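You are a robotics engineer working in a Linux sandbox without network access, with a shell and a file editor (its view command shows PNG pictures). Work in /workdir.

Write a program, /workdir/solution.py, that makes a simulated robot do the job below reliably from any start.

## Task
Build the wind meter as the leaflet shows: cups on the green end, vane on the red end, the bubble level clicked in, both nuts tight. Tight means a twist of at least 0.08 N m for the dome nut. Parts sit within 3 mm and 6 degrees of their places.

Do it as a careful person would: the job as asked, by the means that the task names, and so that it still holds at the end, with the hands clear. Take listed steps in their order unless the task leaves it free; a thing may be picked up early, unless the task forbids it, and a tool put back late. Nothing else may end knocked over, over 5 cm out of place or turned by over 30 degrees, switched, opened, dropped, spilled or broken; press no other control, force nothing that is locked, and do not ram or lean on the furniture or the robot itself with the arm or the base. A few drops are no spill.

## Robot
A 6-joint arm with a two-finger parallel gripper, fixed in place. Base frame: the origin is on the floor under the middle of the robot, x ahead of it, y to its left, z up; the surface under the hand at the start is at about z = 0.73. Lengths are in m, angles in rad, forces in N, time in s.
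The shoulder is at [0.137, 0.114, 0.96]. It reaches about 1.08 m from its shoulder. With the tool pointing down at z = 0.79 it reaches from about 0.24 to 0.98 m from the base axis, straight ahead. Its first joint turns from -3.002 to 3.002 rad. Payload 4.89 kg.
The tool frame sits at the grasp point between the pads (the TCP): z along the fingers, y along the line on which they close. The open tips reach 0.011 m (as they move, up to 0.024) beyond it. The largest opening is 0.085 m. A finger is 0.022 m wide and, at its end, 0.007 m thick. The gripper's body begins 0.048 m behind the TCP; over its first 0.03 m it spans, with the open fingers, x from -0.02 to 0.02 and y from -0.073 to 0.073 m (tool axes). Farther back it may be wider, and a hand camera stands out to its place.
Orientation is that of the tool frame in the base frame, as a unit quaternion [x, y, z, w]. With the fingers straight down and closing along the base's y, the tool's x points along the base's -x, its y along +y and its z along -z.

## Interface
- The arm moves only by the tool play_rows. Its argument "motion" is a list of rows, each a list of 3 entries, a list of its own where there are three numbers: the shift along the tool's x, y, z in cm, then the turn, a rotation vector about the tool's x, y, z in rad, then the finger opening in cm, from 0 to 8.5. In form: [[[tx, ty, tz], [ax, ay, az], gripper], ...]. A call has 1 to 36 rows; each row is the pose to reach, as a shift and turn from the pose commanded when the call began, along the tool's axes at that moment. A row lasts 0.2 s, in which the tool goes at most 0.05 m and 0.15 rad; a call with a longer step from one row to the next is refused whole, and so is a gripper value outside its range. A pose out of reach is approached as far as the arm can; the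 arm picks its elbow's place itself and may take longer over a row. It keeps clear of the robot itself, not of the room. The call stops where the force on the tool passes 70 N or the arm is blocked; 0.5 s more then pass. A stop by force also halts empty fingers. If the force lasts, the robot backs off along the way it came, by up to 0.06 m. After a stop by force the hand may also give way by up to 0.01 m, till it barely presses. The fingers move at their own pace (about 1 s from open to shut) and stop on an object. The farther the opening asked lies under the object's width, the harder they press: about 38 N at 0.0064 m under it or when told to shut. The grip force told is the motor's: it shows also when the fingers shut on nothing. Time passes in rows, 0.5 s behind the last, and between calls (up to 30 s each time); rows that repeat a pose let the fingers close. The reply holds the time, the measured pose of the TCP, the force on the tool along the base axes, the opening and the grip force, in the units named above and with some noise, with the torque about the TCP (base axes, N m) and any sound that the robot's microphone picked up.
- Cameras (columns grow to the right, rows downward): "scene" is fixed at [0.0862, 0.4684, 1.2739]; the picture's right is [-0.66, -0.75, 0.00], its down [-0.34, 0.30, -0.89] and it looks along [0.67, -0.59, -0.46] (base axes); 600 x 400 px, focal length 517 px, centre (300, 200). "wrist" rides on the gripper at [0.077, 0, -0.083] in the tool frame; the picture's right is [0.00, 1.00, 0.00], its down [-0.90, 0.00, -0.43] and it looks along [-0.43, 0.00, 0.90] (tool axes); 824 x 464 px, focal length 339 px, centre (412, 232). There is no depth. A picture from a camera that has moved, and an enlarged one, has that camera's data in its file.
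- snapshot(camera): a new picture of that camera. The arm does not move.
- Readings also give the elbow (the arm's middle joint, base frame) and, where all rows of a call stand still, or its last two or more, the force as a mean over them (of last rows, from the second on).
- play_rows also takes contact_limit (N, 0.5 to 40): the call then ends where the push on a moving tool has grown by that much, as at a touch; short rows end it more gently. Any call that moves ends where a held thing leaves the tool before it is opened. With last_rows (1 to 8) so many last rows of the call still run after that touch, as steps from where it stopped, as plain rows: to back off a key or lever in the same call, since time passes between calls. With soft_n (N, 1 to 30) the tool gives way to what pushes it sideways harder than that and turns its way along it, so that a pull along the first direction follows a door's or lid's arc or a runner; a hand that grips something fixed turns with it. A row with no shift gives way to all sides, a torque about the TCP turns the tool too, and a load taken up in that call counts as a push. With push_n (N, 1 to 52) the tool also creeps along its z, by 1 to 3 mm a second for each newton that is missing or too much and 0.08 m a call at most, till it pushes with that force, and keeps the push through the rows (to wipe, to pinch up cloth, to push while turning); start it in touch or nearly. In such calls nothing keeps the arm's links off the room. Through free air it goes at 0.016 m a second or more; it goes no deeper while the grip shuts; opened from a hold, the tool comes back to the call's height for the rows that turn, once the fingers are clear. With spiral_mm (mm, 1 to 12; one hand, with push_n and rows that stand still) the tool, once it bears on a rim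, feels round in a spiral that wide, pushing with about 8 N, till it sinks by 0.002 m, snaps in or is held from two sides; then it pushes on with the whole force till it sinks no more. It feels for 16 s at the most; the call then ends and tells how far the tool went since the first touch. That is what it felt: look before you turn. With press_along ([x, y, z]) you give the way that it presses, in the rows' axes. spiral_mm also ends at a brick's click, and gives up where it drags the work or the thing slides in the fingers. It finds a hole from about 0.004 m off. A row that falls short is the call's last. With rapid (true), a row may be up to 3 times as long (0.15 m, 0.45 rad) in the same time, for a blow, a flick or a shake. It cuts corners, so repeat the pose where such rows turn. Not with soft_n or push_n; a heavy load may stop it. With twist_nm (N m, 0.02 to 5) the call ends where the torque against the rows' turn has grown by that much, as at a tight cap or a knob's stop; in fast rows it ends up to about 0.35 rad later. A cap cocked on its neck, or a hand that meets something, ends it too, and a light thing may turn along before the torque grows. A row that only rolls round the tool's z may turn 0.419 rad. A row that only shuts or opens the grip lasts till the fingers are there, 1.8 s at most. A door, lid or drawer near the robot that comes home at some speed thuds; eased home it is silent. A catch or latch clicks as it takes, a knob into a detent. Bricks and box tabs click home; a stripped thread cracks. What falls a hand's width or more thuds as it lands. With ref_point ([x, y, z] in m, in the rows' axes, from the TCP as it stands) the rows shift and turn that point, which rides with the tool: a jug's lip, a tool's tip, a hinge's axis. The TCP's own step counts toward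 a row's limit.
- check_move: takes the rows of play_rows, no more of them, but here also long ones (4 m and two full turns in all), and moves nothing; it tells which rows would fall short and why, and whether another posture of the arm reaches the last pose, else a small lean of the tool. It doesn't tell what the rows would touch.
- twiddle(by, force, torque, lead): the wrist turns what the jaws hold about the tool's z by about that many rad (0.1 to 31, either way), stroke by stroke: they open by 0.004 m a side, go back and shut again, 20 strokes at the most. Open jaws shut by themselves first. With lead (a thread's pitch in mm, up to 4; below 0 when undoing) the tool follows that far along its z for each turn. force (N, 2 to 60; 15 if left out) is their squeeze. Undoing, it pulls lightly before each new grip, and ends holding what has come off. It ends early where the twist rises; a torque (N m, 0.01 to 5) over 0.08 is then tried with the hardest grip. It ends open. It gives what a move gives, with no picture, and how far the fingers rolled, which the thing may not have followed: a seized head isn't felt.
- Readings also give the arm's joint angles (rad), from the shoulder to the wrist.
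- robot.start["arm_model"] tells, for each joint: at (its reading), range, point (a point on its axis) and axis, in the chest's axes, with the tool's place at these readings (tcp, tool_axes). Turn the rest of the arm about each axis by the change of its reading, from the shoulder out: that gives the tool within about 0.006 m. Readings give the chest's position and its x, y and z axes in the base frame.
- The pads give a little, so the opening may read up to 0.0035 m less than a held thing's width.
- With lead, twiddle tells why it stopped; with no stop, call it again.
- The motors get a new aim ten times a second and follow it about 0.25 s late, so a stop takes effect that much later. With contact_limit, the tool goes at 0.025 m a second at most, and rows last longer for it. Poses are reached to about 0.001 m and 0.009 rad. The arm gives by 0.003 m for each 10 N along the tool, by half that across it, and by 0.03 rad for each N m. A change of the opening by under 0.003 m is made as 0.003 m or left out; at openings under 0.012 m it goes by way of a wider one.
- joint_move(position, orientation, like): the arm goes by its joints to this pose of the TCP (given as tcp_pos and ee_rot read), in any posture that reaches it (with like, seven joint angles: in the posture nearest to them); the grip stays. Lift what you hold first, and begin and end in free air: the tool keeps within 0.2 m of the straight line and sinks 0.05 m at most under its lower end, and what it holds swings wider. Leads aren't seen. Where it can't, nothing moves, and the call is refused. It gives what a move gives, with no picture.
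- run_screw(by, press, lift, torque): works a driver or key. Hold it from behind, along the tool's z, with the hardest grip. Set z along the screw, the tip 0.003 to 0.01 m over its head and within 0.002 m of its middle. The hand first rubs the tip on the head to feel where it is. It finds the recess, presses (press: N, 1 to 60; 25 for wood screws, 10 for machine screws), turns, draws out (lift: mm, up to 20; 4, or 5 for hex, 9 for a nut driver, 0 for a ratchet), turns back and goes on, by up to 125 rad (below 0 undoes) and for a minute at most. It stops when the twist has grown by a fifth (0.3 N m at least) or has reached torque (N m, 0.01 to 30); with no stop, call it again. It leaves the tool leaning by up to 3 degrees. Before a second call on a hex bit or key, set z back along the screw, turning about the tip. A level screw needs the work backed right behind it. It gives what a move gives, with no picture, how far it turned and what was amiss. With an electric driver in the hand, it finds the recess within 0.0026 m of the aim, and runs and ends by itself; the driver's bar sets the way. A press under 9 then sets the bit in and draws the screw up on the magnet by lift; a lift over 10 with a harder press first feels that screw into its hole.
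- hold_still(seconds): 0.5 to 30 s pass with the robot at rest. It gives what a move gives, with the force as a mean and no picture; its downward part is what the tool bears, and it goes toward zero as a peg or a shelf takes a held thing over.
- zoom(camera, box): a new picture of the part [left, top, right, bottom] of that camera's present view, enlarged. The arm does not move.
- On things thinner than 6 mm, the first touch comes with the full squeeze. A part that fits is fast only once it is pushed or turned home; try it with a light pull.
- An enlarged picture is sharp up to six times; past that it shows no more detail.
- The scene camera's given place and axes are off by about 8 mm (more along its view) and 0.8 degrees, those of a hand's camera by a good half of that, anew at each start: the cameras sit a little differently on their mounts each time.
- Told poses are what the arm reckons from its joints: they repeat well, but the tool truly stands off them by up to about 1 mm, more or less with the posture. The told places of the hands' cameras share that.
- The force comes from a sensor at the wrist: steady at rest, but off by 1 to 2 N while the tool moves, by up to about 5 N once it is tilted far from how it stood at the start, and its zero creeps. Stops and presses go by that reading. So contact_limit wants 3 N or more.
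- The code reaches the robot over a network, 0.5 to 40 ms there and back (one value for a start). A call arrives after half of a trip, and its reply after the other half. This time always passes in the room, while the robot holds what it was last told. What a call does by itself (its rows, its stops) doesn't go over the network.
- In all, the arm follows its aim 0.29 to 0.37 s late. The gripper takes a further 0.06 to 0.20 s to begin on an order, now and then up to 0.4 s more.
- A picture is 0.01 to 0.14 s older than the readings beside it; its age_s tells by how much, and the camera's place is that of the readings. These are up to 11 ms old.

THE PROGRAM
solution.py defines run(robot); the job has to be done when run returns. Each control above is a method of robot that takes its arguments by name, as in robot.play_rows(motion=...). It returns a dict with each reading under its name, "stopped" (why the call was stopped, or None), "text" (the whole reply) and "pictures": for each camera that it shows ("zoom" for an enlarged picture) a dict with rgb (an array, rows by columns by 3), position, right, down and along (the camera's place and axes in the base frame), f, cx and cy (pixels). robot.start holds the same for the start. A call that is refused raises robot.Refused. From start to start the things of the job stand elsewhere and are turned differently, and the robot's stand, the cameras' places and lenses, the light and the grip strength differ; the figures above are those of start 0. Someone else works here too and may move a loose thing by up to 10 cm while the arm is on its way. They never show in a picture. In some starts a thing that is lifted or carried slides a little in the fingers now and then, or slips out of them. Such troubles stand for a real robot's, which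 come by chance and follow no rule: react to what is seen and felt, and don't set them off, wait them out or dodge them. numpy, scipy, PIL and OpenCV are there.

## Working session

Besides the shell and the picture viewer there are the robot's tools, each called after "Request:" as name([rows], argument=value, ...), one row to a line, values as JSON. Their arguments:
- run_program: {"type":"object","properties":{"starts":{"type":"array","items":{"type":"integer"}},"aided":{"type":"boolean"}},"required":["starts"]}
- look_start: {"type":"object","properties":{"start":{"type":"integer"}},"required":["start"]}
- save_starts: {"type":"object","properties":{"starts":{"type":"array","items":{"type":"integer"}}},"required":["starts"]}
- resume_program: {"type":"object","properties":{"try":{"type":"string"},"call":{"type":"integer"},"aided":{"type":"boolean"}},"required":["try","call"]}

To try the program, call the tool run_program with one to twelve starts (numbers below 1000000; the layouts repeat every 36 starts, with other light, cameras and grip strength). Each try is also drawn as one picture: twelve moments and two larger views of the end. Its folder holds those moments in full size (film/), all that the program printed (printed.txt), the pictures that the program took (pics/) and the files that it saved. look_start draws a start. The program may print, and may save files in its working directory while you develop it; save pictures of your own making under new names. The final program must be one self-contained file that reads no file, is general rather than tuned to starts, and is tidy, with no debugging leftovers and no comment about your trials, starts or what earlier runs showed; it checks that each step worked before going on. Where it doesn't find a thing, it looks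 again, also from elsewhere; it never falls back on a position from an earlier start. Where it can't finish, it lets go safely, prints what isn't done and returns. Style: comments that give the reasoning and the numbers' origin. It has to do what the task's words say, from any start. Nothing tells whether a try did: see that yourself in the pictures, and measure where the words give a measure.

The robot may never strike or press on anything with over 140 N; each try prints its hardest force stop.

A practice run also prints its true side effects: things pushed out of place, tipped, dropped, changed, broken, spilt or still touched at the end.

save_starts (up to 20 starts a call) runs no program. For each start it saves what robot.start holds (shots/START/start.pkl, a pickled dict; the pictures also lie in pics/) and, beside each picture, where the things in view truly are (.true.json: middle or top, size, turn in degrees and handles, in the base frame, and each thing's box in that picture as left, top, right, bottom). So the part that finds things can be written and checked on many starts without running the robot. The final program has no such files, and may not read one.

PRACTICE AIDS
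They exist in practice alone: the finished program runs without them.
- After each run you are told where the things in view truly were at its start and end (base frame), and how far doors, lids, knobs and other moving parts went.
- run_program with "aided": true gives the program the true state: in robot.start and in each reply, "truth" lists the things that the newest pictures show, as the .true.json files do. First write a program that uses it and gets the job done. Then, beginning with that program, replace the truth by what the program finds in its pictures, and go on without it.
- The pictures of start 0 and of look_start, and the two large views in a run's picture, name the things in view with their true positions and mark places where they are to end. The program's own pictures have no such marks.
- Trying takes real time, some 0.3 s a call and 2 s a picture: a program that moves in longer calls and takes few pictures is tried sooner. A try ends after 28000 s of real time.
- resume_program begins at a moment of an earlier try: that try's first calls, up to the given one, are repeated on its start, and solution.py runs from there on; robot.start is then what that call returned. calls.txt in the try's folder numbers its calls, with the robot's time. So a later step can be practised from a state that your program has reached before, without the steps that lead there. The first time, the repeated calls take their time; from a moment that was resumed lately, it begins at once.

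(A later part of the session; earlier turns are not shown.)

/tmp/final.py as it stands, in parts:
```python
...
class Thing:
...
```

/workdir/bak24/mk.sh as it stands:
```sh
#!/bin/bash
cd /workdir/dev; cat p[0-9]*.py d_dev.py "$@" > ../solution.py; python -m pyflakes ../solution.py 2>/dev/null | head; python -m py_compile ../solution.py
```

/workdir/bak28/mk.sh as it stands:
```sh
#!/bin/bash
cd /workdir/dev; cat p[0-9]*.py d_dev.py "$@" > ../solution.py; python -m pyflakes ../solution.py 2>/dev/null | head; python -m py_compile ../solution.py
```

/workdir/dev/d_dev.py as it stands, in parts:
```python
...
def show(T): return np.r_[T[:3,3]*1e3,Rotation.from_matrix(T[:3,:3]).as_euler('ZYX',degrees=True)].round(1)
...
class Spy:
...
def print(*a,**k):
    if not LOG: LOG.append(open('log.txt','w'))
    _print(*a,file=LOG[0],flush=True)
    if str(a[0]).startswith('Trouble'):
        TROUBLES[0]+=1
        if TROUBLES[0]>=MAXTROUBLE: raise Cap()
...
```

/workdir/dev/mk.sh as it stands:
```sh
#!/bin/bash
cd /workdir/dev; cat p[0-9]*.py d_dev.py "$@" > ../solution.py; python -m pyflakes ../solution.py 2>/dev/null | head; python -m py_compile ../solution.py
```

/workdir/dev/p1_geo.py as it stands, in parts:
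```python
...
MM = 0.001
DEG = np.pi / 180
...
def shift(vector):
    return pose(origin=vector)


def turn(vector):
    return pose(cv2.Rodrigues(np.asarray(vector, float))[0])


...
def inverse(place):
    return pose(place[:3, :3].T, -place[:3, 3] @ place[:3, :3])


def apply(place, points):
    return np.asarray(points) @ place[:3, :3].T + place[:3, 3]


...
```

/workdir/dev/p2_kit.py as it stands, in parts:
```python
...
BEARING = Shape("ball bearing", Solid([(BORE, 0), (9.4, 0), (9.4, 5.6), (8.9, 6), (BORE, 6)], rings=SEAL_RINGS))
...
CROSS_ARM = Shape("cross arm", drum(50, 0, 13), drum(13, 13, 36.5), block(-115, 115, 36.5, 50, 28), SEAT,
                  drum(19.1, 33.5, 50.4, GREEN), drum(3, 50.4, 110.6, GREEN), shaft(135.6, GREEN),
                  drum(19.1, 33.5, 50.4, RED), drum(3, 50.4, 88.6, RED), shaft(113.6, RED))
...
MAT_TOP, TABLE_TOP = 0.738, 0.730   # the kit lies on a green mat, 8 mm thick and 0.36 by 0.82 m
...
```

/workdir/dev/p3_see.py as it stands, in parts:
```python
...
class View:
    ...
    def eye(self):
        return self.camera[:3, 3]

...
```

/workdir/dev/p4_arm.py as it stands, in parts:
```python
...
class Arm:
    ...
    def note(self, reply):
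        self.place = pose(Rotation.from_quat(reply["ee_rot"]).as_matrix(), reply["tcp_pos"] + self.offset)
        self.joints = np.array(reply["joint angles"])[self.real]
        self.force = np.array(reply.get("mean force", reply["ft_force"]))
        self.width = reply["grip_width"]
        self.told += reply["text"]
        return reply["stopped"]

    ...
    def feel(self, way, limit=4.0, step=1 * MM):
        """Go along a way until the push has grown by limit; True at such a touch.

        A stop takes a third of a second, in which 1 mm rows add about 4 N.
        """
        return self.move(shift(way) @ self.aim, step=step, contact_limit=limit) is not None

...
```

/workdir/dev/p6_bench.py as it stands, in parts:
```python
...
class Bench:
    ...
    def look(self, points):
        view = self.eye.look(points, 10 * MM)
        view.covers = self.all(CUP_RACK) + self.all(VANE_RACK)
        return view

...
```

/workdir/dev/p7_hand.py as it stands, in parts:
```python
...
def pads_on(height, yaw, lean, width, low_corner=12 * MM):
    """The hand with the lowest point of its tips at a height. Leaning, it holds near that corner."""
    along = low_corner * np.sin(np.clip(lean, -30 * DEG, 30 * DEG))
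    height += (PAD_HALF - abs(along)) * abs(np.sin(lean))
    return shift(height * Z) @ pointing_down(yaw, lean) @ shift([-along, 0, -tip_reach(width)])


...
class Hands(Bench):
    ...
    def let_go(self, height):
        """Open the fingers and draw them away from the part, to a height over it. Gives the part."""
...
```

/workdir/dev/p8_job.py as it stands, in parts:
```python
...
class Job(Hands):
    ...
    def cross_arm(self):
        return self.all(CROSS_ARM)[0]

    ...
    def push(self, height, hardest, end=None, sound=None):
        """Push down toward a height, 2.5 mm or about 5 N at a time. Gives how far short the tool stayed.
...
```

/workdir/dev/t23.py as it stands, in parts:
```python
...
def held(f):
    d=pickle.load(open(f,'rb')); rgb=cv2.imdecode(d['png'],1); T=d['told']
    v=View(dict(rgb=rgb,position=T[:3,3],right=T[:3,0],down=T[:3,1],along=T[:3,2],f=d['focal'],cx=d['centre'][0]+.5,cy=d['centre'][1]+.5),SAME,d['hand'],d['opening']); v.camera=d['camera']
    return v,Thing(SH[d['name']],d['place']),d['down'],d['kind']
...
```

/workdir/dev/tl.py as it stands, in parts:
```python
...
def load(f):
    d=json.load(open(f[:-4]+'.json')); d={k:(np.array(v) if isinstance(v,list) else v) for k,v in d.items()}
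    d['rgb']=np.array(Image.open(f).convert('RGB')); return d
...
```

View /workdir/runs/032_start18/film.png

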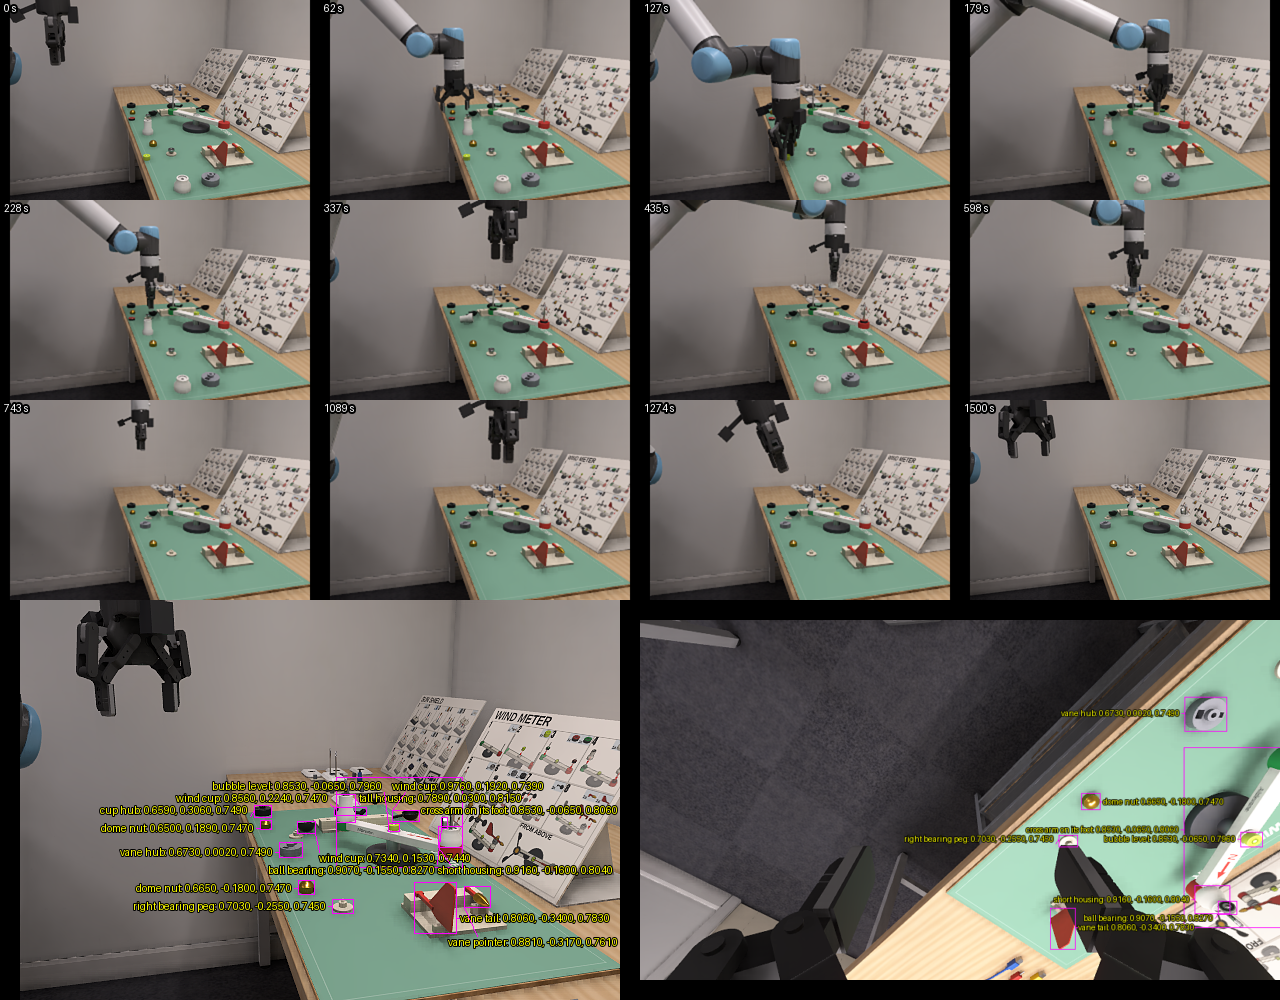

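```bash
cd /workdir/runs/032_start18; cat > /workdir/dev/pl.py <<'EOF'
"""list the pictures of a run with the hand's pose: pl.py RUN from to"""
exec(open('/workdir/dev/tl.py').read())
import json,glob,os
run=sys.argv[1]; a,b=int(sys.argv[2]),int(sys.argv[3])
for f in sorted(glob.glob(f'/workdir/runs/{run}/pics/*.json'),key=lambda f:int(os.path.basename(f).split('_')[0])):
    n=int(os.path.basename(f).split('_')[0])
    if a<=n<=b:
        p=json.load(open(f)); e=np.array(p['position']); d=np.array(p['along'])
        ray=np.array(p['right'])*(412-p['cx'])/p['f']+np.array(p['down'])*(232-p['cy'])/p['f']+d
        print(os.path.basename(f)[:-5],(e*1e3).round(),'f',round(p['f']),'at .74',((e+ray*(.745-e[2])/ray[2])*1e3).round()[:2],'at .85',((e+ray*(.85-e[2])/ray[2])*1e3).round()[:2])
EOF
python /workdir/dev/pl.py 032_start18 150 620 | cut -c1-110; awk 'NR>=395 && NR<=470' calls.txt | tr '\n' ';'
```

```text
150_zoom [595. -51. 869.] f 755 at .74 [681. -72.] at .85 [608. -54.]
154_zoom [ 793.   34. 1010.] f 2024 at .74 [794.  38.] at .85 [793.  36.]
156_zoom [ 718.   54. 1018.] f 755 at .74 [910.   7.] at .85 [836.  25.]
158_zoom [606.  36. 895.] f 755 at .74 [703. -11.] at .85 [635.  22.]
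165_zoom [661.   4. 931.] f 1156 at .74 [677.   3.] at .85 [668.   4.]
167_zoom [ 498. -354. 1061.] f 508 at .74 [ 698. -353.] at .85 [ 632. -353.]
169_zoom [ 498.  -74. 1060.] f 508 at .74 [700. -73.] at .85 [633. -73.]
171_zoom [ 498.  206. 1061.] f 508 at .74 [699. 206.] at .85 [632. 206.]
173_zoom [ 708.  206. 1060.] f 508 at .74 [909. 206.] at .85 [842. 206.]
175_zoom [ 707.  -74. 1060.] f 508 at .74 [909. -73.] at .85 [842. -73.]
178_zoom [ 708. -355. 1060.] f 508 at .74 [ 909. -354.] at .85 [ 842. -354.]
181_zoom [ 620. -354. 1109.] f 508 at .74 [ 702. -354.] at .85 [ 678. -354.]
183_zoom [ 620.  -74. 1109.] f 508 at .74 [702. -74.] at .85 [678. -74.]
185_zoom [ 620.  206. 1110.] f 508 at .74 [702. 206.] at .85 [679. 206.]
187_zoom [ 804.  206. 1104.] f 508 at .74 [911. 207.] at .85 [879. 207.]
189_zoom [ 831.  -75. 1110.] f 508 at .74 [913. -74.] at .85 [889. -74.]
191_zoom [ 779. -354. 1095.] f 508 at .74 [ 911. -353.] at .85 [ 871. -353.]
194_zoom [671.  50. 897.] f 671 at .74 [696.  48.] at .85 [679.  49.]
196_zoom [597.  60. 898.] f 950 at .74 [697.  48.] at .85 [628.  57.]
198_zoom [660.  52. 903.] f 854 at .74 [689.  51.] at .85 [670.  52.]
200_zoom [585.  62. 904.] f 1023 at .74 [694.  51.] at .85 [622.  59.]
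205_zoom [558.  86. 766.] f 904 at .74 [762.  35.] at .85 [-287.  295.]
210_zoom [702.  -6. 919.] f 909 at .74 [665.   6.] at .85 [688.  -1.]
216_zoom [663.   4. 912.] f 1159 at .74 [676.   3.] at .85 [668.   4.]
218_zoom [574.  23. 910.] f 1070 at .74 [686.   1.] at .85 [615.  15.]
223_zoom [600.  18. 869.] f 752 at .74 [687.   1.] at .85 [613.  15.]
227_zoom [ 792.   34. 1009.] f 2016 at .74 [794.  37.] at .85 [793.  36.]
229_zoom [ 718.   54. 1019.] f 752 at .74 [909.   9.] at .85 [836.  26.]
240_zoom [ 669. -427.  902.] f 1188 at .74 [ 678. -435.] at .85 [ 672. -430.]
242_zoom [ 618. -376.  876.] f 1085 at .74 [ 680. -436.] at .85 [ 631. -388.]
247_zoom [ 624. -382.  846.] f 850 at .74 [ 680. -435.] at .85 [ 622. -381.]
250_zoom [ 867. -148.  980.] f 2039 at .74 [ 949. -168.] at .85 [ 913. -159.]
252_zoom [ 840. -142.  976.] f 849 at .74 [1011. -183.] at .85 [ 933. -164.]
263_zoom [673. 108. 900.] f 1703 at .74 [704. 108.] at .85 [683. 108.]
265_zoom [616. 108. 876.] f 1802 at .74 [707. 107.] at .85 [634. 108.]
270_zoom [628.  85. 856.] f 1527 at .74 [705. 108.] at .85 [632.  86.]
274_zoom [ 792.   33. 1011.] f 2016 at .74 [794.  38.] at .85 [793.  36.]
276_zoom [716.  53. 996.] f 1535 at .74 [894.  13.] at .85 [819.  30.]
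289_zoom [708.  56. 981.] f 1117 at .74 [871.  18.] at .85 [798.  35.]
291_zoom [ 739. -416.  898.] f 1091 at .74 [ 750. -424.] at .85 [ 742. -419.]
293_zoom [ 685. -368.  871.] f 1091 at .74 [ 751. -423.] at .85 [ 696. -377.]
300_zoom [ 679. -393.  862.] f 1001 at .74 [ 750. -423.] at .85 [ 686. -396.]
303_zoom [ 792.   34. 1012.] f 1404 at .74 [794.  38.] at .85 [793.  36.]
305_zoom [ 713.   35. 1019.] f 1002 at .74 [892.  39.] at .85 [823.  38.]
372_zoom [ 793.   34. 1008.] f 2039 at .74 [796.  37.] at .85 [795.  35.]
374_zoom [727.  34. 992.] f 1148 at .74 [851.  37.] at .85 [798.  35.]
376_zoom [604.  39. 888.] f 1002 at .74 [688.  -3.] at .85 [626.  28.]
382_zoom [ 702. -255.  902.] f 1542 at .74 [ 704. -254.] at .85 [ 702. -255.]
384_zoom [ 630. -208.  875.] f 1787 at .74 [ 708. -256.] at .85 [ 645. -217.]
389_zoom [ 635. -216.  854.] f 1526 at .74 [ 706. -255.] at .85 [ 638. -218.]
393_zoom [ 866. -149.  978.] f 2039 at .74 [ 950. -168.] at .85 [ 912. -159.]
395_zoom [ 836. -140.  972.] f 1518 at .74 [ 997. -178.] at .85 [ 923. -161.]
410_zoom [ 826. -138.  958.] f 1115 at .74 [ 976. -173.] at .85 [ 902. -156.]
412_zoom [ 620. -354. 1109.] f 508 at .74 [ 702. -354.] at .85 [ 678. -354.]
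414_zoom [ 619.  -73. 1109.] f 508 at .74 [701. -74.] at .85 [677. -74.]
416_zoom [ 618.  206. 1108.] f 508 at .74 [700. 206.] at .85 [676. 206.]
418_zoom [ 803.  207. 1103.] f 508 at .74 [909. 207.] at .85 [878. 207.]
420_zoom [ 829.  -73. 1109.] f 508 at .74 [912. -74.] at .85 [888. -74.]
423_zoom [ 779. -354. 1095.] f 508 at .74 [ 910. -351.] at .85 [ 870. -352.]
425_zoom [ 620. -354. 1110.] f 508 at .74 [ 701. -354.] at .85 [ 678. -354.]
427_zoom [ 619.  -73. 1109.] f 508 at .74 [700. -73.] at .85 [677. -73.]
430_zoom [ 618.  207. 1108.] f 508 at .74 [699. 207.] at .85 [676. 207.]
432_zoom [ 803.  206. 1102.] f 508 at .74 [909. 207.] at .85 [878. 207.]
434_zoom [ 829.  -73. 1109.] f 508 at .74 [911. -73.] at .85 [887. -73.]
436_zoom [ 779. -353. 1095.] f 508 at .74 [ 912. -353.] at .85 [ 872. -353.]
438_zoom [556. 433. 898.] f 1258 at .74 [568. 442.] at .85 [560. 436.]
440_zoom [492. 397. 872.] f 1396 at .74 [569. 443.] at .85 [505. 405.]
442_zoom [576. 434. 898.] f 1264 at .74 [588. 442.] at .85 [580. 436.]
444_zoom [511. 398. 872.] f 1404 at .74 [589. 443.] at .85 [525. 406.]
447_zoom [ 893. -420.  906.] f 2039 at .74 [1090. -555.] at .85 [ 962. -467.]
449_zoom [ 831. -531.  869.] f 2039 at .74 [1095. -552.] at .85 [ 872. -534.]
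451_zoom [ 896. -438.  907.] f 2016 at .74 [1092. -578.] at .85 [ 964. -488.]
453_zoom [ 831. -549.  868.] f 2039 at .74 [1094. -573.] at .85 [ 870. -552.]
455_zoom [ 704. -256.  902.] f 1527 at .74 [ 706. -255.] at .85 [ 705. -255.]
457_zoom [ 497. -354. 1059.] f 508 at .74 [ 700. -354.] at .85 [ 632. -354.]
459_zoom [ 497.  -74. 1059.] f 508 at .74 [700. -74.] at .85 [632. -74.]
461_zoom [ 497.  206. 1059.] f 508 at .74 [696. 206.] at .85 [629. 206.]
463_zoom [ 706.  207. 1059.] f 508 at .74 [908. 206.] at .85 [841. 206.]
465_zoom [ 707.  -73. 1059.] f 508 at .74 [909. -73.] at .85 [841. -73.]
467_zoom [ 707. -353. 1060.] f 508 at .74 [ 908. -353.] at .85 [ 841. -353.]
470_zoom [ 620. -353. 1110.] f 508 at .74 [ 703. -354.] at .85 [ 679. -354.]
472_zoom [ 619.  -73. 1109.] f 508 at .74 [702. -74.] at .85 [678. -74.]
474_zoom [ 618.  206. 1108.] f 508 at .74 [701. 206.] at .85 [677. 206.]
476_zoom [ 802.  207. 1103.] f 508 at .74 [908. 206.] at .85 [877. 206.]
478_zoom [ 829.  -73. 1109.] f 508 at .74 [910. -72.] at .85 [887. -73.]
480_zoom [ 779. -354. 1095.] f 508 at .74 [ 911. -353.] at .85 [ 871. -353.]
482_zoom [559. 434. 897.] f 1268 at .74 [571. 442.] at .85 [563. 436.]
484_zoom [496. 398. 872.] f 1404 at .74 [573. 443.] at .85 [510. 406.]
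486_zoom [580. 433. 898.] f 1258 at .74 [592. 442.] at .85 [583. 436.]
488_zoom [515. 399. 872.] f 1404 at .74 [593. 443.] at .85 [528. 407.]
491_zoom [ 896. -440.  907.] f 2024 at .74 [1091. -580.] at .85 [ 964. -489.]
493_zoom [ 831. -551.  868.] f 2039 at .74 [1093. -575.] at .85 [ 870. -555.]
495_zoom [ 894. -420.  907.] f 2039 at .74 [1092. -557.] at .85 [ 963. -468.]
497_zoom [ 831. -531.  868.] f 2039 at .74 [1092. -551.] at .85 [ 869. -534.]
499_zoom [669. 114. 899.] f 1682 at .74 [699. 114.] at .85 [678. 114.]
501_zoom [ 699. -354. 1118.] f 508 at .74 [ 704. -355.] at .85 [ 703. -354.]
503_zoom [ 699.  -73. 1118.] f 508 at .74 [704. -74.] at .85 [702. -74.]
505_zoom [ 697.  206. 1117.] f 508 at .74 [702. 206.] at .85 [700. 206.]
507_zoom [ 803.  207. 1102.] f 508 at .74 [909. 207.] at .85 [878. 207.]
509_zoom [ 829.  -73. 1109.] f 508 at .74 [912. -75.] at .85 [888. -74.]
511_zoom [ 780. -354. 1095.] f 508 at .74 [ 910. -353.] at .85 [ 871. -353.]
514_zoom [ 620. -353. 1110.] f 508 at .74 [ 702. -355.] at .85 [ 678. -354.]
516_zoom [ 619.  -74. 1108.] f 508 at .74 [701. -75.] at .85 [677. -74.]
518_zoom [ 619.  207. 1109.] f 508 at .74 [700. 206.] at .85 [677. 206.]
520_zoom [ 803.  207. 1102.] f 508 at .74 [909. 207.] at .85 [878. 207.]
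522_zoom [ 829.  -73. 1109.] f 508 at .74 [911. -74.] at .85 [887. -73.]
524_zoom [ 779. -354. 1095.] f 508 at .74 [ 910. -353.] at .85 [ 871. -354.]
526_zoom [558. 433. 898.] f 1264 at .74 [569. 442.] at .85 [562. 436.]
528_zoom [494. 397. 872.] f 1404 at .74 [571. 443.] at .85 [508. 405.]
531_zoom [578. 434. 900.] f 1275 at .74 [589. 442.] at .85 [582. 437.]
533_zoom [514. 400. 873.] f 1404 at .74 [591. 443.] at .85 [528. 408.]
536_zoom [ 896. -440.  906.] f 2039 at .74 [1092. -581.] at .85 [ 964. -489.]
538_zoom [ 831. -550.  868.] f 2024 at .74 [1094. -576.] at .85 [ 869. -553.]
541_zoom [ 895. -420.  907.] f 2024 at .74 [1092. -556.] at .85 [ 964. -468.]
543_zoom [ 831. -530.  868.] f 2039 at .74 [1096. -551.] at .85 [ 871. -533.]
546_zoom [708. 105. 902.] f 1542 at .74 [708. 107.] at .85 [708. 106.]
548_zoom [ 557. -355. 1088.] f 508 at .74 [ 702. -355.] at .85 [ 657. -355.]
550_zoom [ 557.  -75. 1090.] f 508 at .74 [700. -74.] at .85 [657. -74.]
552_zoom [ 556.  205. 1090.] f 508 at .74 [699. 206.] at .85 [656. 206.]
554_zoom [ 765.  207. 1091.] f 508 at .74 [909. 208.] at .85 [865. 207.]
556_zoom [ 767.  -74. 1090.] f 508 at .74 [911. -73.] at .85 [867. -74.]
558_zoom [ 768. -354. 1090.] f 508 at .74 [ 911. -353.] at .85 [ 868. -353.]
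561_zoom [ 621. -355. 1109.] f 508 at .74 [ 703. -353.] at .85 [ 679. -354.]
563_zoom [ 620.  -75. 1109.] f 508 at .74 [702. -73.] at .85 [679. -74.]
565_zoom [ 618.  205. 1110.] f 508 at .74 [701. 207.] at .85 [677. 206.]
567_zoom [ 802.  205. 1103.] f 508 at .74 [910. 207.] at .85 [878. 206.]
569_zoom [ 830.  -74. 1110.] f 508 at .74 [913. -73.] at .85 [889. -73.]
571_zoom [ 780. -354. 1095.] f 508 at .74 [ 912. -354.] at .85 [ 872. -354.]
573_zoom [557. 433. 899.] f 1279 at .74 [569. 442.] at .85 [561. 436.]
575_zoom [495. 397. 873.] f 1404 at .74 [571. 443.] at .85 [509. 405.]
577_zoom [578. 434. 900.] f 1268 at .74 [590. 442.] at .85 [581. 436.]
579_zoom [513. 399. 873.] f 1404 at .74 [591. 443.] at .85 [527. 407.]
582_zoom [ 894. -439.  906.] f 2016 at .74 [1091. -578.] at .85 [ 963. -487.]
584_zoom [ 830. -549.  868.] f 2024 at .74 [1094. -574.] at .85 [ 869. -552.]
586_zoom [ 893. -419.  906.] f 2039 at .74 [1091. -556.] at .85 [ 962. -467.]
589_zoom [ 830. -530.  868.] f 2016 at .74 [1094. -552.] at .85 [ 868. -533.]
591_zoom [ 619. -353. 1108.] f 508 at .74 [ 703. -353.] at .85 [ 679. -353.]
593_zoom [ 618.  -73. 1108.] f 508 at .74 [702. -73.] at .85 [678. -73.]
595_zoom [ 619.  207. 1108.] f 508 at .74 [703. 206.] at .85 [678. 207.]
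597_zoom [ 803.  207. 1102.] f 508 at .74 [911. 208.] at .85 [879. 208.]
599_zoom [ 828.  -73. 1109.] f 508 at .74 [912. -72.] at .85 [888. -72.]
601_zoom [ 778. -354. 1095.] f 508 at .74 [ 910. -353.] at .85 [ 870. -353.]
604_zoom [ 620. -354. 1110.] f 508 at .74 [ 702. -353.] at .85 [ 678. -353.]
606_zoom [ 620.  -74. 1110.] f 508 at .74 [701. -73.] at .85 [678. -73.]
609_zoom [ 619.  206. 1110.] f 508 at .74 [701. 207.] at .85 [677. 206.]
611_zoom [ 804.  206. 1103.] f 508 at .74 [908. 207.] at .85 [877. 207.]
613_zoom [ 830.  -74. 1109.] f 508 at .74 [910. -74.] at .85 [887. -74.]
615_zoom [ 780. -354. 1095.] f 508 at .74 [ 911. -354.] at .85 [ 872. -354.]
617_zoom [558. 434. 900.] f 1287 at .74 [569. 442.] at .85 [561. 436.]
619_zoom [495. 398. 875.] f 1404 at .74 [571. 443.] at .85 [509. 406.]
395 750.6 s play_rows;396 750.6 s zoom;397 758.1 s play_rows;398 758.2 s zoom;399 760.8 s play_rows;400 760.8 s zoom;401 767.6 s play_rows;402 767.6 s zoom;403 770.2 s play_rows;404 770.2 s zoom;405 782.0 s play_rows;406 782.0 s zoom;407 784.3 s play_rows;408 784.3 s zoom;409 791.1 s play_rows;410 791.1 s zoom;411 793.6 s play_rows;412 793.6 s zoom;413 802.4 s play_rows;414 802.5 s zoom;415 805.3 s play_rows;416 805.3 s zoom;417 808.1 s play_rows;418 808.1 s zoom;419 810.8 s play_rows;420 810.9 s zoom;421 813.0 s play_rows;422 813.0 s zoom;423 815.8 s play_rows;424 815.8 s zoom;425 818.5 s play_rows;426 818.5 s zoom;427 849.7 s play_rows;428 849.7 s zoom;429 852.5 s play_rows;430 852.5 s zoom;431 855.2 s play_rows;432 855.2 s zoom;433 857.6 s play_rows;434 857.6 s zoom;435 860.3 s play_rows;436 860.3 s zoom;437 863.3 s play_rows;438 863.3 s zoom;439 870.6 s play_rows;440 870.7 s zoom;441 873.3 s play_rows;442 873.3 s zoom;443 880.1 s play_rows;444 880.2 s zoom;445 882.8 s play_rows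;446 882.8 s zoom;447 895.0 s play_rows;448 895.0 s zoom;449 897.5 s play_rows;450 897.5 s zoom;451 903.7 s play_rows;452 903.8 s zoom;453 906.2 s play_rows;454 906.2 s zoom;455 917.7 s play_rows;456 917.8 s zoom;457 922.3 s play_rows;458 922.3 s zoom;459 925.1 s play_rows;460 925.1 s zoom;461 927.8 s play_rows;462 927.8 s zoom;463 930.0 s play_rows;464 930.0 s zoom;465 932.7 s play_rows;466 932.7 s zoom;467 935.7 s play_rows;468 935.7 s zoom;469 967.8 s play_rows;470 967.8 s zoom;
```

```bash
cd /workdir/runs/032_start18/pics; python - <<'EOF'
import cv2,numpy as np
ims=[]
for n in (382,384,389,393,395,410, 274,276,289):
    im=cv2.imread(f'{n}_zoom.png'); im=(255*(im/255.)**.75).astype(np.uint8); im=cv2.resize(im[::-1,::-1].copy(),(618,348)); cv2.putText(im,str(n),(5,20),0,.7,(0,255,255),2); ims.append(im)
cv2.imwrite('/tmp/a.png',np.vstack([np.hstack(ims[k:k+3]) for k in (0,3,6)]))
EOF
```

```text
(no output)
```

View /tmp/a.png

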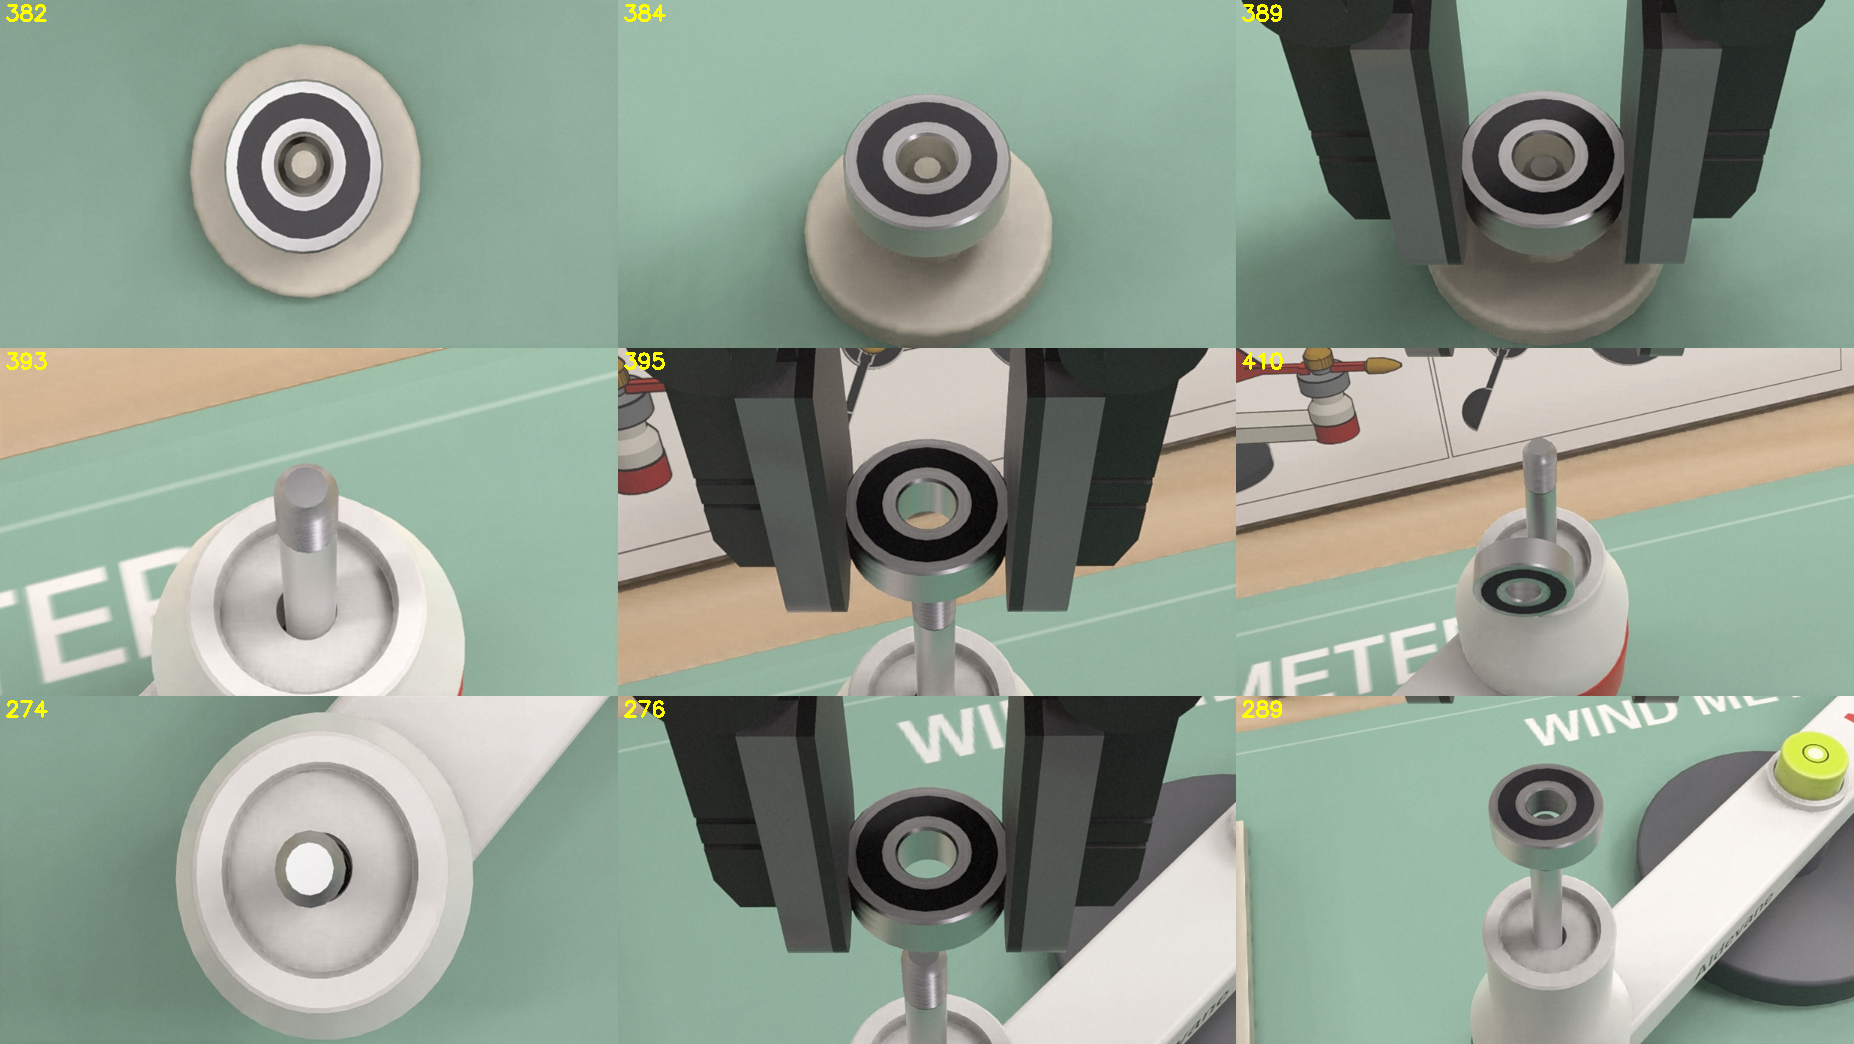

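```bash
cd /workdir/runs; for r in 030_start7 031_start9 031_start7 030_start4 030_start10 029_start1 029_start16; do echo "== $r"; awk '/^## [78] /{p=1;c=0} /^## 9 /{p=0} p&&/tip |in hand|push|eased|CONTACT|bearing 0|Trouble|^##|stopped/{ if(c<1) print; if($0~/   bearing 0/) c=1 }' $r/log.txt | cut -c1-170 | sed 's/  */ /g'; done 2>&1 | head -150; awk 'NR>=355 && NR<=382' 032_start18/calls.txt | tr '\n' ';'
```

```text
== 030_start7
## 7 press the green end's bearing on call 171 t 341.2 wall 439
 seen ball bearing 0.9 [702.6 105. 748.5 0.1 -0. -0. ] moved [-0.5 0.7 -0.5 -0. 0. -0. ]
 tip 0.97 [817.6 40. 873.9] moved [0.26 0.22 0.01]
 in hand 0.94 [-0. 0. -0. 0. -0. -0.] 0.94 [-0. 0. -0. 0. -0.1 -0. ] 18.9
 [188 play_rows] stopped in row 7: CONTACT
 push 0.4 [-0.47 -0.18 4.11] 0.0 0.0189 ['[-0.03, 0.02, 0.0]']
 push 0.1 [-1.11 0.01 9.14] -0.09940812601499621 0.0189 ['[-0.01, 0.06, -0.01]']
 push -1.2 [-1. 1.75 11.59] 0.000887155105914377 0.0189 ['[0.07, 0.05, -0.01]']
 eased [ 0.3 -0.15 0.97] [818.09 40.23 896.29] 0.0189
 bearing 0.85 [ 0.1 0.2 36. -0. 0. -0. ]
## 8 press the red end's bearing on call 296 t 515.4 wall 776
 in hand 0.53 [ 0. 0.2 0.1 0. 0. -0. ] 0.54 [ 0. 0.2 0.1 0. -0. -0. ] 14.9
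 [300 play_rows] stopped in row 12: CONTACT
 seen ball bearing 0.91 [ 702.8 -255.2 748. 0.1 0. 0. ] moved [-0.7 -0.9 -1. 0. 0. 0. ]
 tip 0.94 [ 811.6 -190.5 851.6] moved [-6.76 -0.5 0.02]
 in hand 0.95 [ 0. -0. -0. 0. -0.1 0. ] 0.95 [ 0. -0. -0. 0. -0.4 0. ] 18.9
 [319 play_rows] stopped in row 7: CONTACT
 push -0.3 [-0.63 0.29 4.34] -0.09993911558736807 0.0189 ['[-0.03, 0.1, 0.0]']
 push -0.7 [-1.6 -1.38 9.07] -0.09296109993303582 0.0189 ['[-0.04, 0.11, 0.01]']
 push -1.9 [-2.47 -3.01 11.03] 0.027912062617332825 0.0189 ['[-0.08, 0.06, 0.03]']
 eased [-0.21 -2.84 0.97] [ 812.18 -190.5 872.49] 0.0189
 eased [ 0.01 -0.9 0.63] [ 812.18 -190.6 872.49] 0.0189
 bearing 0.9 [ 0. 0.5 35.7 -0. -0. -0. ]
== 031_start9
## 7 press the green end's bearing on call 153 t 307.1 wall 425
 seen ball bearing 0.91 [ 428.7 -428.6 748.3 -45.8 -0. -0. ] moved [-2.3 1. -0.7 -0. -0. -0. ]
 tip 0.96 [ 462.5 -556.8 872.6] moved [ 0.12 -0.01 0.05]
 in hand 0.96 [ 0. -0. -0.1 0. -0.2 0. ] 0.96 [ 0. 0. -0.1 -0. -1.1 0. ] 17.9
 [169 play_rows] stopped in row 7: CONTACT
 push 0.8 [-0.64 1. 4.13] 0.0 0.0179 ['[0.01, -0.04, 0.0]']
 push 0.2 [-0.66 1.69 8.79] -0.14617013238293816 0.0179 ['[0.03, 0.03, 0.0]']
 push -1.4 [ 1.16 3.48 11.15] 0.4817899693676035 0.0179 ['[0.0, 0.04, -0.01]']
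 eased [ 0.41 -1.95 0.57] [ 463.33 -558.13 894.74] 0.0179
 bearing 0.92 [ 0.4 0. 35.8 0. 0. 0. ]
## 8 press the red end's bearing on call 246 t 431.0 wall 698
 in hand 0.55 [-0. 0. -0.5 0. -0. 0. ] 0.58 [-0.1 0. -0.5 0. -0.2 0. ] 14.8
 [250 play_rows] stopped in row 12: CONTACT
 seen ball bearing 0.92 [ 170.6 -679.4 747.9 -45.8 -0. -0. ] moved [-2. -0.2 -1.1 -0. 0. -0. ]
 tip 0.93 [ 294.4 -714.2 850.7] moved [-2.79 2.38 0.02]
 in hand 0.94 [ 0. 0. -0. 0. -0.1 0. ] 0.94 [-0. 0. -0. 0. -0.9 0. ] 18.7
 [268 play_rows] stopped in row 7: CONTACT
 push 0.5 [-0.39 0.84 3.82] -0.06790456546672859 0.0187 ['[0.01, -0.02, -0.01]']
 push 0.2 [-0.75 0.71 8.93] -0.34502786606679836 0.0187 ['[-0.02, -0.05, 0.0]']
 push -0.2 [-1.83 -1.61 12.23] 0.14681920839961737 0.0187 ['[-0.01, -0.06, -0.01]']
 eased [ 0.07 -2.87 0.38] [ 294.35 -713.61 873.53] 0.0187
 eased [-0.37 -0.6 0.1 ] [ 294.25 -713.61 873.53] 0.0187
 bearing 0.9 [ 0.2 0.3 36.5 0. 0. -0. ]
== 031_start7
## 7 press the green end's bearing on call 165 t 332.8 wall 454
 seen ball bearing 0.9 [702.7 105. 748.6 0.1 0. -0. ] moved [-0.1 0.5 -0.4 0. 0. -0. ]
 tip 0.97 [817.6 39.9 873.6] moved [-0.16 0.05 0.02]
 in hand 0.94 [-0. 0. -0. -0. -0. -0.] 0.94 [-0. 0. -0. 0. -0.2 -0. ] 18.9
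 [181 play_rows] stopped in row 7: CONTACT
 push -0.2 [-1.47 0.27 6.03] 0.0 0.0189 ['[-0.04, -0.04, -0.01]']
 push -0.5 [-1.43 2.12 9.53] 0.20019590500430104 0.0189 ['[0.02, -0.01, 0.0]']
 push -1.4 [-1.8 2.59 11.84] 0.10058867826091202 0.0189 ['[0.0, -0.02, 0.0]']
 eased [-0.26 0.17 1.13] [818.37 39.9 896.01] 0.0189
 bearing 0.84 [ 0.1 0.2 36.5 -0. 0. -0. ]
## 8 press the red end's bearing on call 314 t 573.1 wall 880
 in hand 0.54 [ 0. -0.1 0.4 -0. 0.2 0. ] 0.52 [-0.4 -0. 0.5 0. 1.8 0. ] 14.9
 [318 play_rows] stopped in row 11: CONTACT
 seen ball bearing 0.91 [ 702.6 -255.2 748.6 0.1 0. 0. ] moved [-0.6 -1.1 -0.4 0. 0. 0. ]
 tip 0.98 [ 812.6 -191.4 851.7] moved [-5.52 -1.24 0.03]
 in hand 0.94 [-0. 0. -0. -0. -0. -0.] 0.94 [-0. 0. -0. -0. -0.1 -0. ] 18.9
 [336 play_rows] stopped in row 7: CONTACT
 push 0.0 [-1.14 0.52 5.71] 0.0 0.0189 ['[-0.03, 0.08, 0.0]']
 push -0.5 [-1.3 0.4 8.84] -0.19356318309934947 0.0189 ['[0.03, 0.03, 0.01]']
 push -1.6 [-0.4 -0.93 11.09] 0.003168208136005081 0.0189 ['[-0.02, -0.04, 0.02]']
 eased [ 0.17 -0.03 0.9 ] [ 812.36 -191.39 873.53] 0.0189
 bearing 0.88 [-0.3 -0.2 35.9 -0. -0. -0. ]
== 030_start4
## 7 press the green end's bearing on call 158 t 310.6 wall 389
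 seen ball bearing 0.73 [652.7 205.5 747.2 0.3 0. -0. ] moved [ 0. 0.3 -1.8 0. 0. 0. ]
 tip 0.98 [767.3 140.6 873.9] moved [-0.32 -0.23 0. ]
 in hand 0.96 [ 0. 0. -0.1 -0. -0.2 -0. ] 0.96 [ 0. 0. -0.1 0. -0.8 -0. ] 18.9
 push -2.0 [-1.32 0.53 6.95] -0.10051744722622498 0.0189 ['[0.11, -0.02, 0.03]']
 push -2.5 [-1.8 2.3 10.79] 0.19922265622747773 0.0189 ['[0.16, -0.04, 0.03]']
 push -3.0 [-1.52 4.28 14.33] 0.39870420362995546 0.0189 ['[0.22, -0.07, 0.03]']
 eased [ 1.91 -0.12 2.28] [767.77 140.38 892.61] 0.0189
 bearing 0.88 [ 0.1 -0.3 34.1 0. 0. 0. ]
## 8 press the red end's bearing on call 256 t 442.9 wall 694
 in hand 0.54 [-0. 0. -0.9 -0. -0. 0. ] 0.57 [-0.1 0. -0.9 -0. -0.3 0. ] 14.7
 [260 play_rows] stopped in row 12: CONTACT
 seen ball bearing 0.92 [ 652.4 -154.2 748.2 0.3 0. 0. ] moved [-0.9 -1.2 -0.8 0. 0. 0. ]
 tip 0.89 [761.1 -89.8 851.3] moved [-5.64 -0.36 0.01]
 in hand 0.96 [-0. 0. -0. -0. -0. -0.] 0.96 [-0. 0. -0. -0. -0.1 -0. ] 18.9
 [279 play_rows] stopped in row 7: CONTACT
 push 0.1 [-0.86 0.03 6.09] 0.0 0.0189 ['[0.1, -0.11, 0.03]']
 push -0.2 [-1.87 -1.03 10.21] -0.08828832118334735 0.0189 ['[0.08, -0.11, 0.03]']
 push -0.5 [-0.94 -2.89 13.32] -0.2803801965284169 0.0189 ['[0.08, -0.12, 0.04]']
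 eased [ 0.73 -0.84 1.3 ] [760.9 -89.73 874.56] 0.0189
 bearing 0.9 [ 0.1 0.1 36. 0. 0. -0. ]
== 030_start10
## 7 press the green end's bearing on call 153 t 314.9 wall 388
 seen ball bearing 0.88 [753.5 155.1 748.6 0.1 -0. -0. ] moved [-0.4 0.3 -0.4 -0. -0. -0. ]
 tip 0.96 [867.9 89.8 874.2] moved [-0.1 -0.16 0.01]
 in hand 0.95 [ 0. 0. -0.1 0. -0.1 -0. ] 0.95 [ 0. 0. -0.1 0. -0.6 -0. ] 18.9
 [170 play_rows] stopped in row 7: CONTACT
 push -0.0 [-1.28 0.46 5.48] 0.0 0.0189 ['[0.08, 0.04, -0.01]']
 push -0.1 [-1.82 0.71 9.31] -0.09999964104759838 0.0189 ['[0.07, 0.01, 0.0]']
 push -1.9 [-2.11 3.05 10.66] 0.3008027347926475 0.0189 ['[0.1, -0.06, 0.01]']
 push -4.6 [-1.75 3.28 10.62] 0.20107103096166662 0.0189 ['[0.11, 0.04, 0.02]']
 eased [1.81 2.1 1.2 ] [869.06 89.91 891.36] 0.0189
 eased [-0.08 0.79 0.87] [869.06 89.91 891.36] 0.0189
 bearing 0.88 [-0.1 -0.3 36.2 -0. -0. 0. ]
## 8 press the red end's bearing on call 278 t 493.8 wall 769
 in hand 0.49 [-0. 0. -0.3 -0. 0.1 0. ] 0.5 [-0. 0. -0.3 -0. 0.2 0. ] 14.7
 [282 play_rows] stopped in row 10: CONTACT
 seen ball bearing 0.91 [ 753.5 -205.5 749.5 0.1 0. 0. ] moved [-0. -0.8 0.5 0. 0. 0. ]
 tip 0.89 [ 861.2 -140.8 851.9] moved [-7.3 -0.61 0.03]
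 in hand 0.95 [-0. 0. -0. -0. -0. -0.] 0.95 [-0. 0. -0. -0. -0. -0.] 18.9
 [302 play_rows] stopped in row 7: CONTACT
 push 0.3 [-0.35 0.48 4.89] 0.0 0.0189 ['[0.05, 0.11, 0.02]']
 push 0.1 [-1. 0.42 8.46] -0.195821433004837 0.0189 ['[0.04, 0.14, 0.02]']
 push -1.0 [-0.82 -1.71 10.41] 0.10393640942659654 0.0189 ['[0.04, 0.09, 0.03]']
 push -4.0 [-0.7 -2.25 9.24] 0.11197066665881546 0.018 ['[0.05, 0.12, 0.04]']
 eased [ 1.53 -0.89 -1.16] [ 863.21 -140.39 871.59] 0.018
 bearing 0.91 [ 0.3 0.3 36.3 0. 0. 0. ]
== 029_start1
## 7 press the green end's bearing on call 167 t 351.0 wall 422
 seen ball bearing 0.92 [703. 154.6 749.4 -0. -0. -0. ] moved [-1. 0.8 0.5 0. -0. 0. ]
 tip 0.98 [817.6 89.6 873.7] moved [ 0.07 -0.18 0.03]
 in hand 0.97 [-0. 0. 0. -0. 0. -0.] 0.97 [-0. 0. 0. -0. 0.1 -0. ] 18.9
 [183 play_rows] stopped in row 7: CONTACT
 push 0.8 [0.08 0.44 3.05] [0.22 0.2 ] 0.0189 ['[-0.06, 0.23, 0.04]']
 push 0.6 [-0.75 0.94 8.58] [0.32 0.4 ] 0.0189 ['[-0.05, 0.26, 0.03]']
 push 0.3 [-1.2 3.49 12.55] [0.52 0.1 ] 0.0189 ['[-0.09, 0.23, 0.01]']
 eased 0.5 [1.38 1.32 0.42] [0.62 0. ] 0.0189
 bearing 0.92 [ 0.5 -0.1 37.2 -0. 0. 0. ]
## 8 press the red end's bearing on call 266 t 479.7 wall 663
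 in hand 0.57 [-0. 0. 0.2 0. -0.1 -0. ] 0.58 [-0.1 -0. 0.3 0. -0.2 -0. ] 14.7
 [270 play_rows] stopped in row 11: CONTACT
 seen ball bearing 0.94 [ 702.9 -205.9 749. -0. -0. 0. ] moved [-0.2 -0.7 0. -0. 0. 0. ]
 tip 0.88 [ 811.5 -141.3 851.9] moved [-6.72 -0.78 0.02]
 in hand 0.97 [-0. 0. -0. -0. -0.1 -0. ] 0.97 [-0. 0. -0. -0. -0.4 -0. ] 18.9
 [288 play_rows] stopped in row 7: CONTACT
 push 0.5 [-0.53 0.39 5.61] [0.38 0.05] 0.0189 ['[0.0, 0.09, 0.05]']
 push 0.3 [-0.82 0.27 9.04] [ 0.58 -0.15] 0.0189 ['[-0.03, 0.17, 0.05]']
 push -0.2 [-1.01 -2.11 13.06] [ 0.68 -0.15] 0.0189 ['[-0.09, 0.14, 0.05]']
 eased -0.0 [1.1 0.17 1.02] [ 0.68 -0.05] 0.0189
 bearing 0.92 [ 0.4 0.1 36.8 0. 0. 0. ]
== 029_start16
## 7 press the green end's bearing on call 192 t 398.0 wall 483
 seen ball bearing 0.89 [652.7 105.3 748.6 -0. 0. -0. ] moved [-0.8 0.2 -0.4 0. 0. -0. ]
 tip 0.91 [770.3 40.3 873. ] moved [ 0.03 -0.02 0.02]
 in hand 0.95 [-0. 0. -0. -0. 0.1 0. ] 0.95 [-0. 0. -0. -0. 0.2 0. ] 18.8
 [208 play_rows] stopped in row 6: CONTACT
 push 1.1 [-0.28 0.44 3.59] [-0.22 0.15] 0.0188 ['[-0.07, 0.11, 0.01]']
 push 0.8 [-1.07 0.87 9. ] [-0.02 0.25] 0.0188 ['[-0.04, 0.14, 0.01]']
355 666.9 s zoom;356 668.3 s play_rows;357 668.3 s zoom;358 669.7 s play_rows;359 671.0 s play_rows;360 672.8 s play_rows;361 674.1 s play_rows;362 675.4 s play_rows;363 676.6 s play_rows;364 677.9 s play_rows;365 679.1 s play_rows;366 680.4 s play_rows;367 681.7 s play_rows;368 682.9 s play_rows;369 684.6 s play_rows;370 685.5 s play_rows;371 687.4 s play_rows;372 687.4 s zoom;373 691.2 s play_rows;374 691.2 s zoom;375 694.0 s play_rows;376 694.0 s zoom;377 696.8 s play_rows;378 696.8 s zoom;379 699.2 s play_rows;380 699.2 s zoom;381 701.9 s play_rows;382 701.9 s zoom;
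```

Request:
save_starts(starts=[18])

```text
shots/18: start.pkl, pics/000_scene.true.json, pics/000_wrist.true.json
```

```bash
cd /workdir/dev && cat > e10.py <<'EOF'

def setup(robot):
    spy=Spy(robot); now=robot.start; spy.start=pickle.load(open('/workdir/shots/18/start.pkl','rb'))
    job=Job(spy); arm=job.arm; arm.note(now); arm.aim=arm.place.copy(); arm.zero=arm.force; arm.opening=11.8*MM; arm.loaded=True
    job.held=Thing(BEARING,inverse(pads_on(0,0,0,18.8*MM)))
    job.things=[Thing(CROSS_ARM,shift([.853,-.065,MAT_TOP])@turn(-56.5*DEG*Z))]
    for end in job.ends: end.tip = apply(job.cross_arm.place @ end.offset, end.top * Z)
    print(show(arm.place),arm.force,arm.width,show(arm.place@job.held.place),job.red.tip)
    return spy,job,arm
def snap(job,label,c=[0]):
    arm=job.arm; v=job.eye.look(apply(arm.place@inverse(pads_on(0,0,0,18.8*MM)),BEARING.skin),12*MM); c[0]+=1
    im=cv2.resize((255*(v.rgb/255.)**.75).astype(np.uint8)[::-1,::-1,::-1].copy(),(618,348))[:,130:490].copy(); cv2.putText(im,'%d %s'%(c[0],label),(5,20),0,.6,(0,255,255),2); cv2.imwrite('s%02d.jpg'%c[0],im)
def run(robot):
    spy,job,arm=setup(robot); height=arm.aim[2,3]-4*MM; snap(job,'start')
    mv=arm.move
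    def move(*a,**k):
        r=mv(*a,**k); print('  aim',show(arm.aim),'at',show(arm.place),arm.force-arm.zero,arm.width); snap(job,'%.1f N'%(arm.force-arm.zero)[2]); return r
    arm.move=move
    arm.feel(-7*MM*Z); job.push(height,11,job.red); job.let_go(18*MM)
EOF
./mk.sh e10.py
```

```text
(no output)
```

Request:
resume_program(try="032_start18", call=359)

```text
start 18: the program ran to its end; ended at 686 s after 23 calls; force stops 0; side effects: none; picture: runs/034_start18/film.png
truly, at the start (base frame, m): cross arm on its foot middle [0.852, -0.063, 0.806], turned -58.0 degrees; speed sensor middle [0.961, 0.149, 0.742], turned -137.0 degrees; tall housing middle [0.669, -0.071, 0.763], turned 169.0 degrees; ball bearing middle [0.703, 0.105, 0.752], turned -90.0 degrees; cup hub middle [0.659, 0.306, 0.749], turned 175.0 degrees; wind cup middle [0.977, 0.192, 0.739], turned 10.0 degrees; wind cup middle [0.855, 0.225, 0.747], turned -161.0 degrees; wind cup middle [0.734, 0.153, 0.744], turned -99.0 degrees; direction sensor middle [0.635, 0.103, 0.742], turned 42.0 degrees; short housing middle [0.678, -0.436, 0.752], turned -107.0 degrees; ball bearing middle [0.703, -0.255, 0.752], turned -90.0 degrees; vane hub middle [0.75, -0.425, 0.749], turned 35.0 degrees; vane tail middle [0.805, -0.34, 0.783], turned -90.0 degrees; vane pointer middle [0.881, -0.317, 0.761], turned -90.0 degrees; dome nut middle [0.65, 0.189, 0.747], turned 19.0 degrees; dome nut middle [0.665, -0.18, 0.747], turned 145.0 degrees
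truly, at the end (base frame, m):
```

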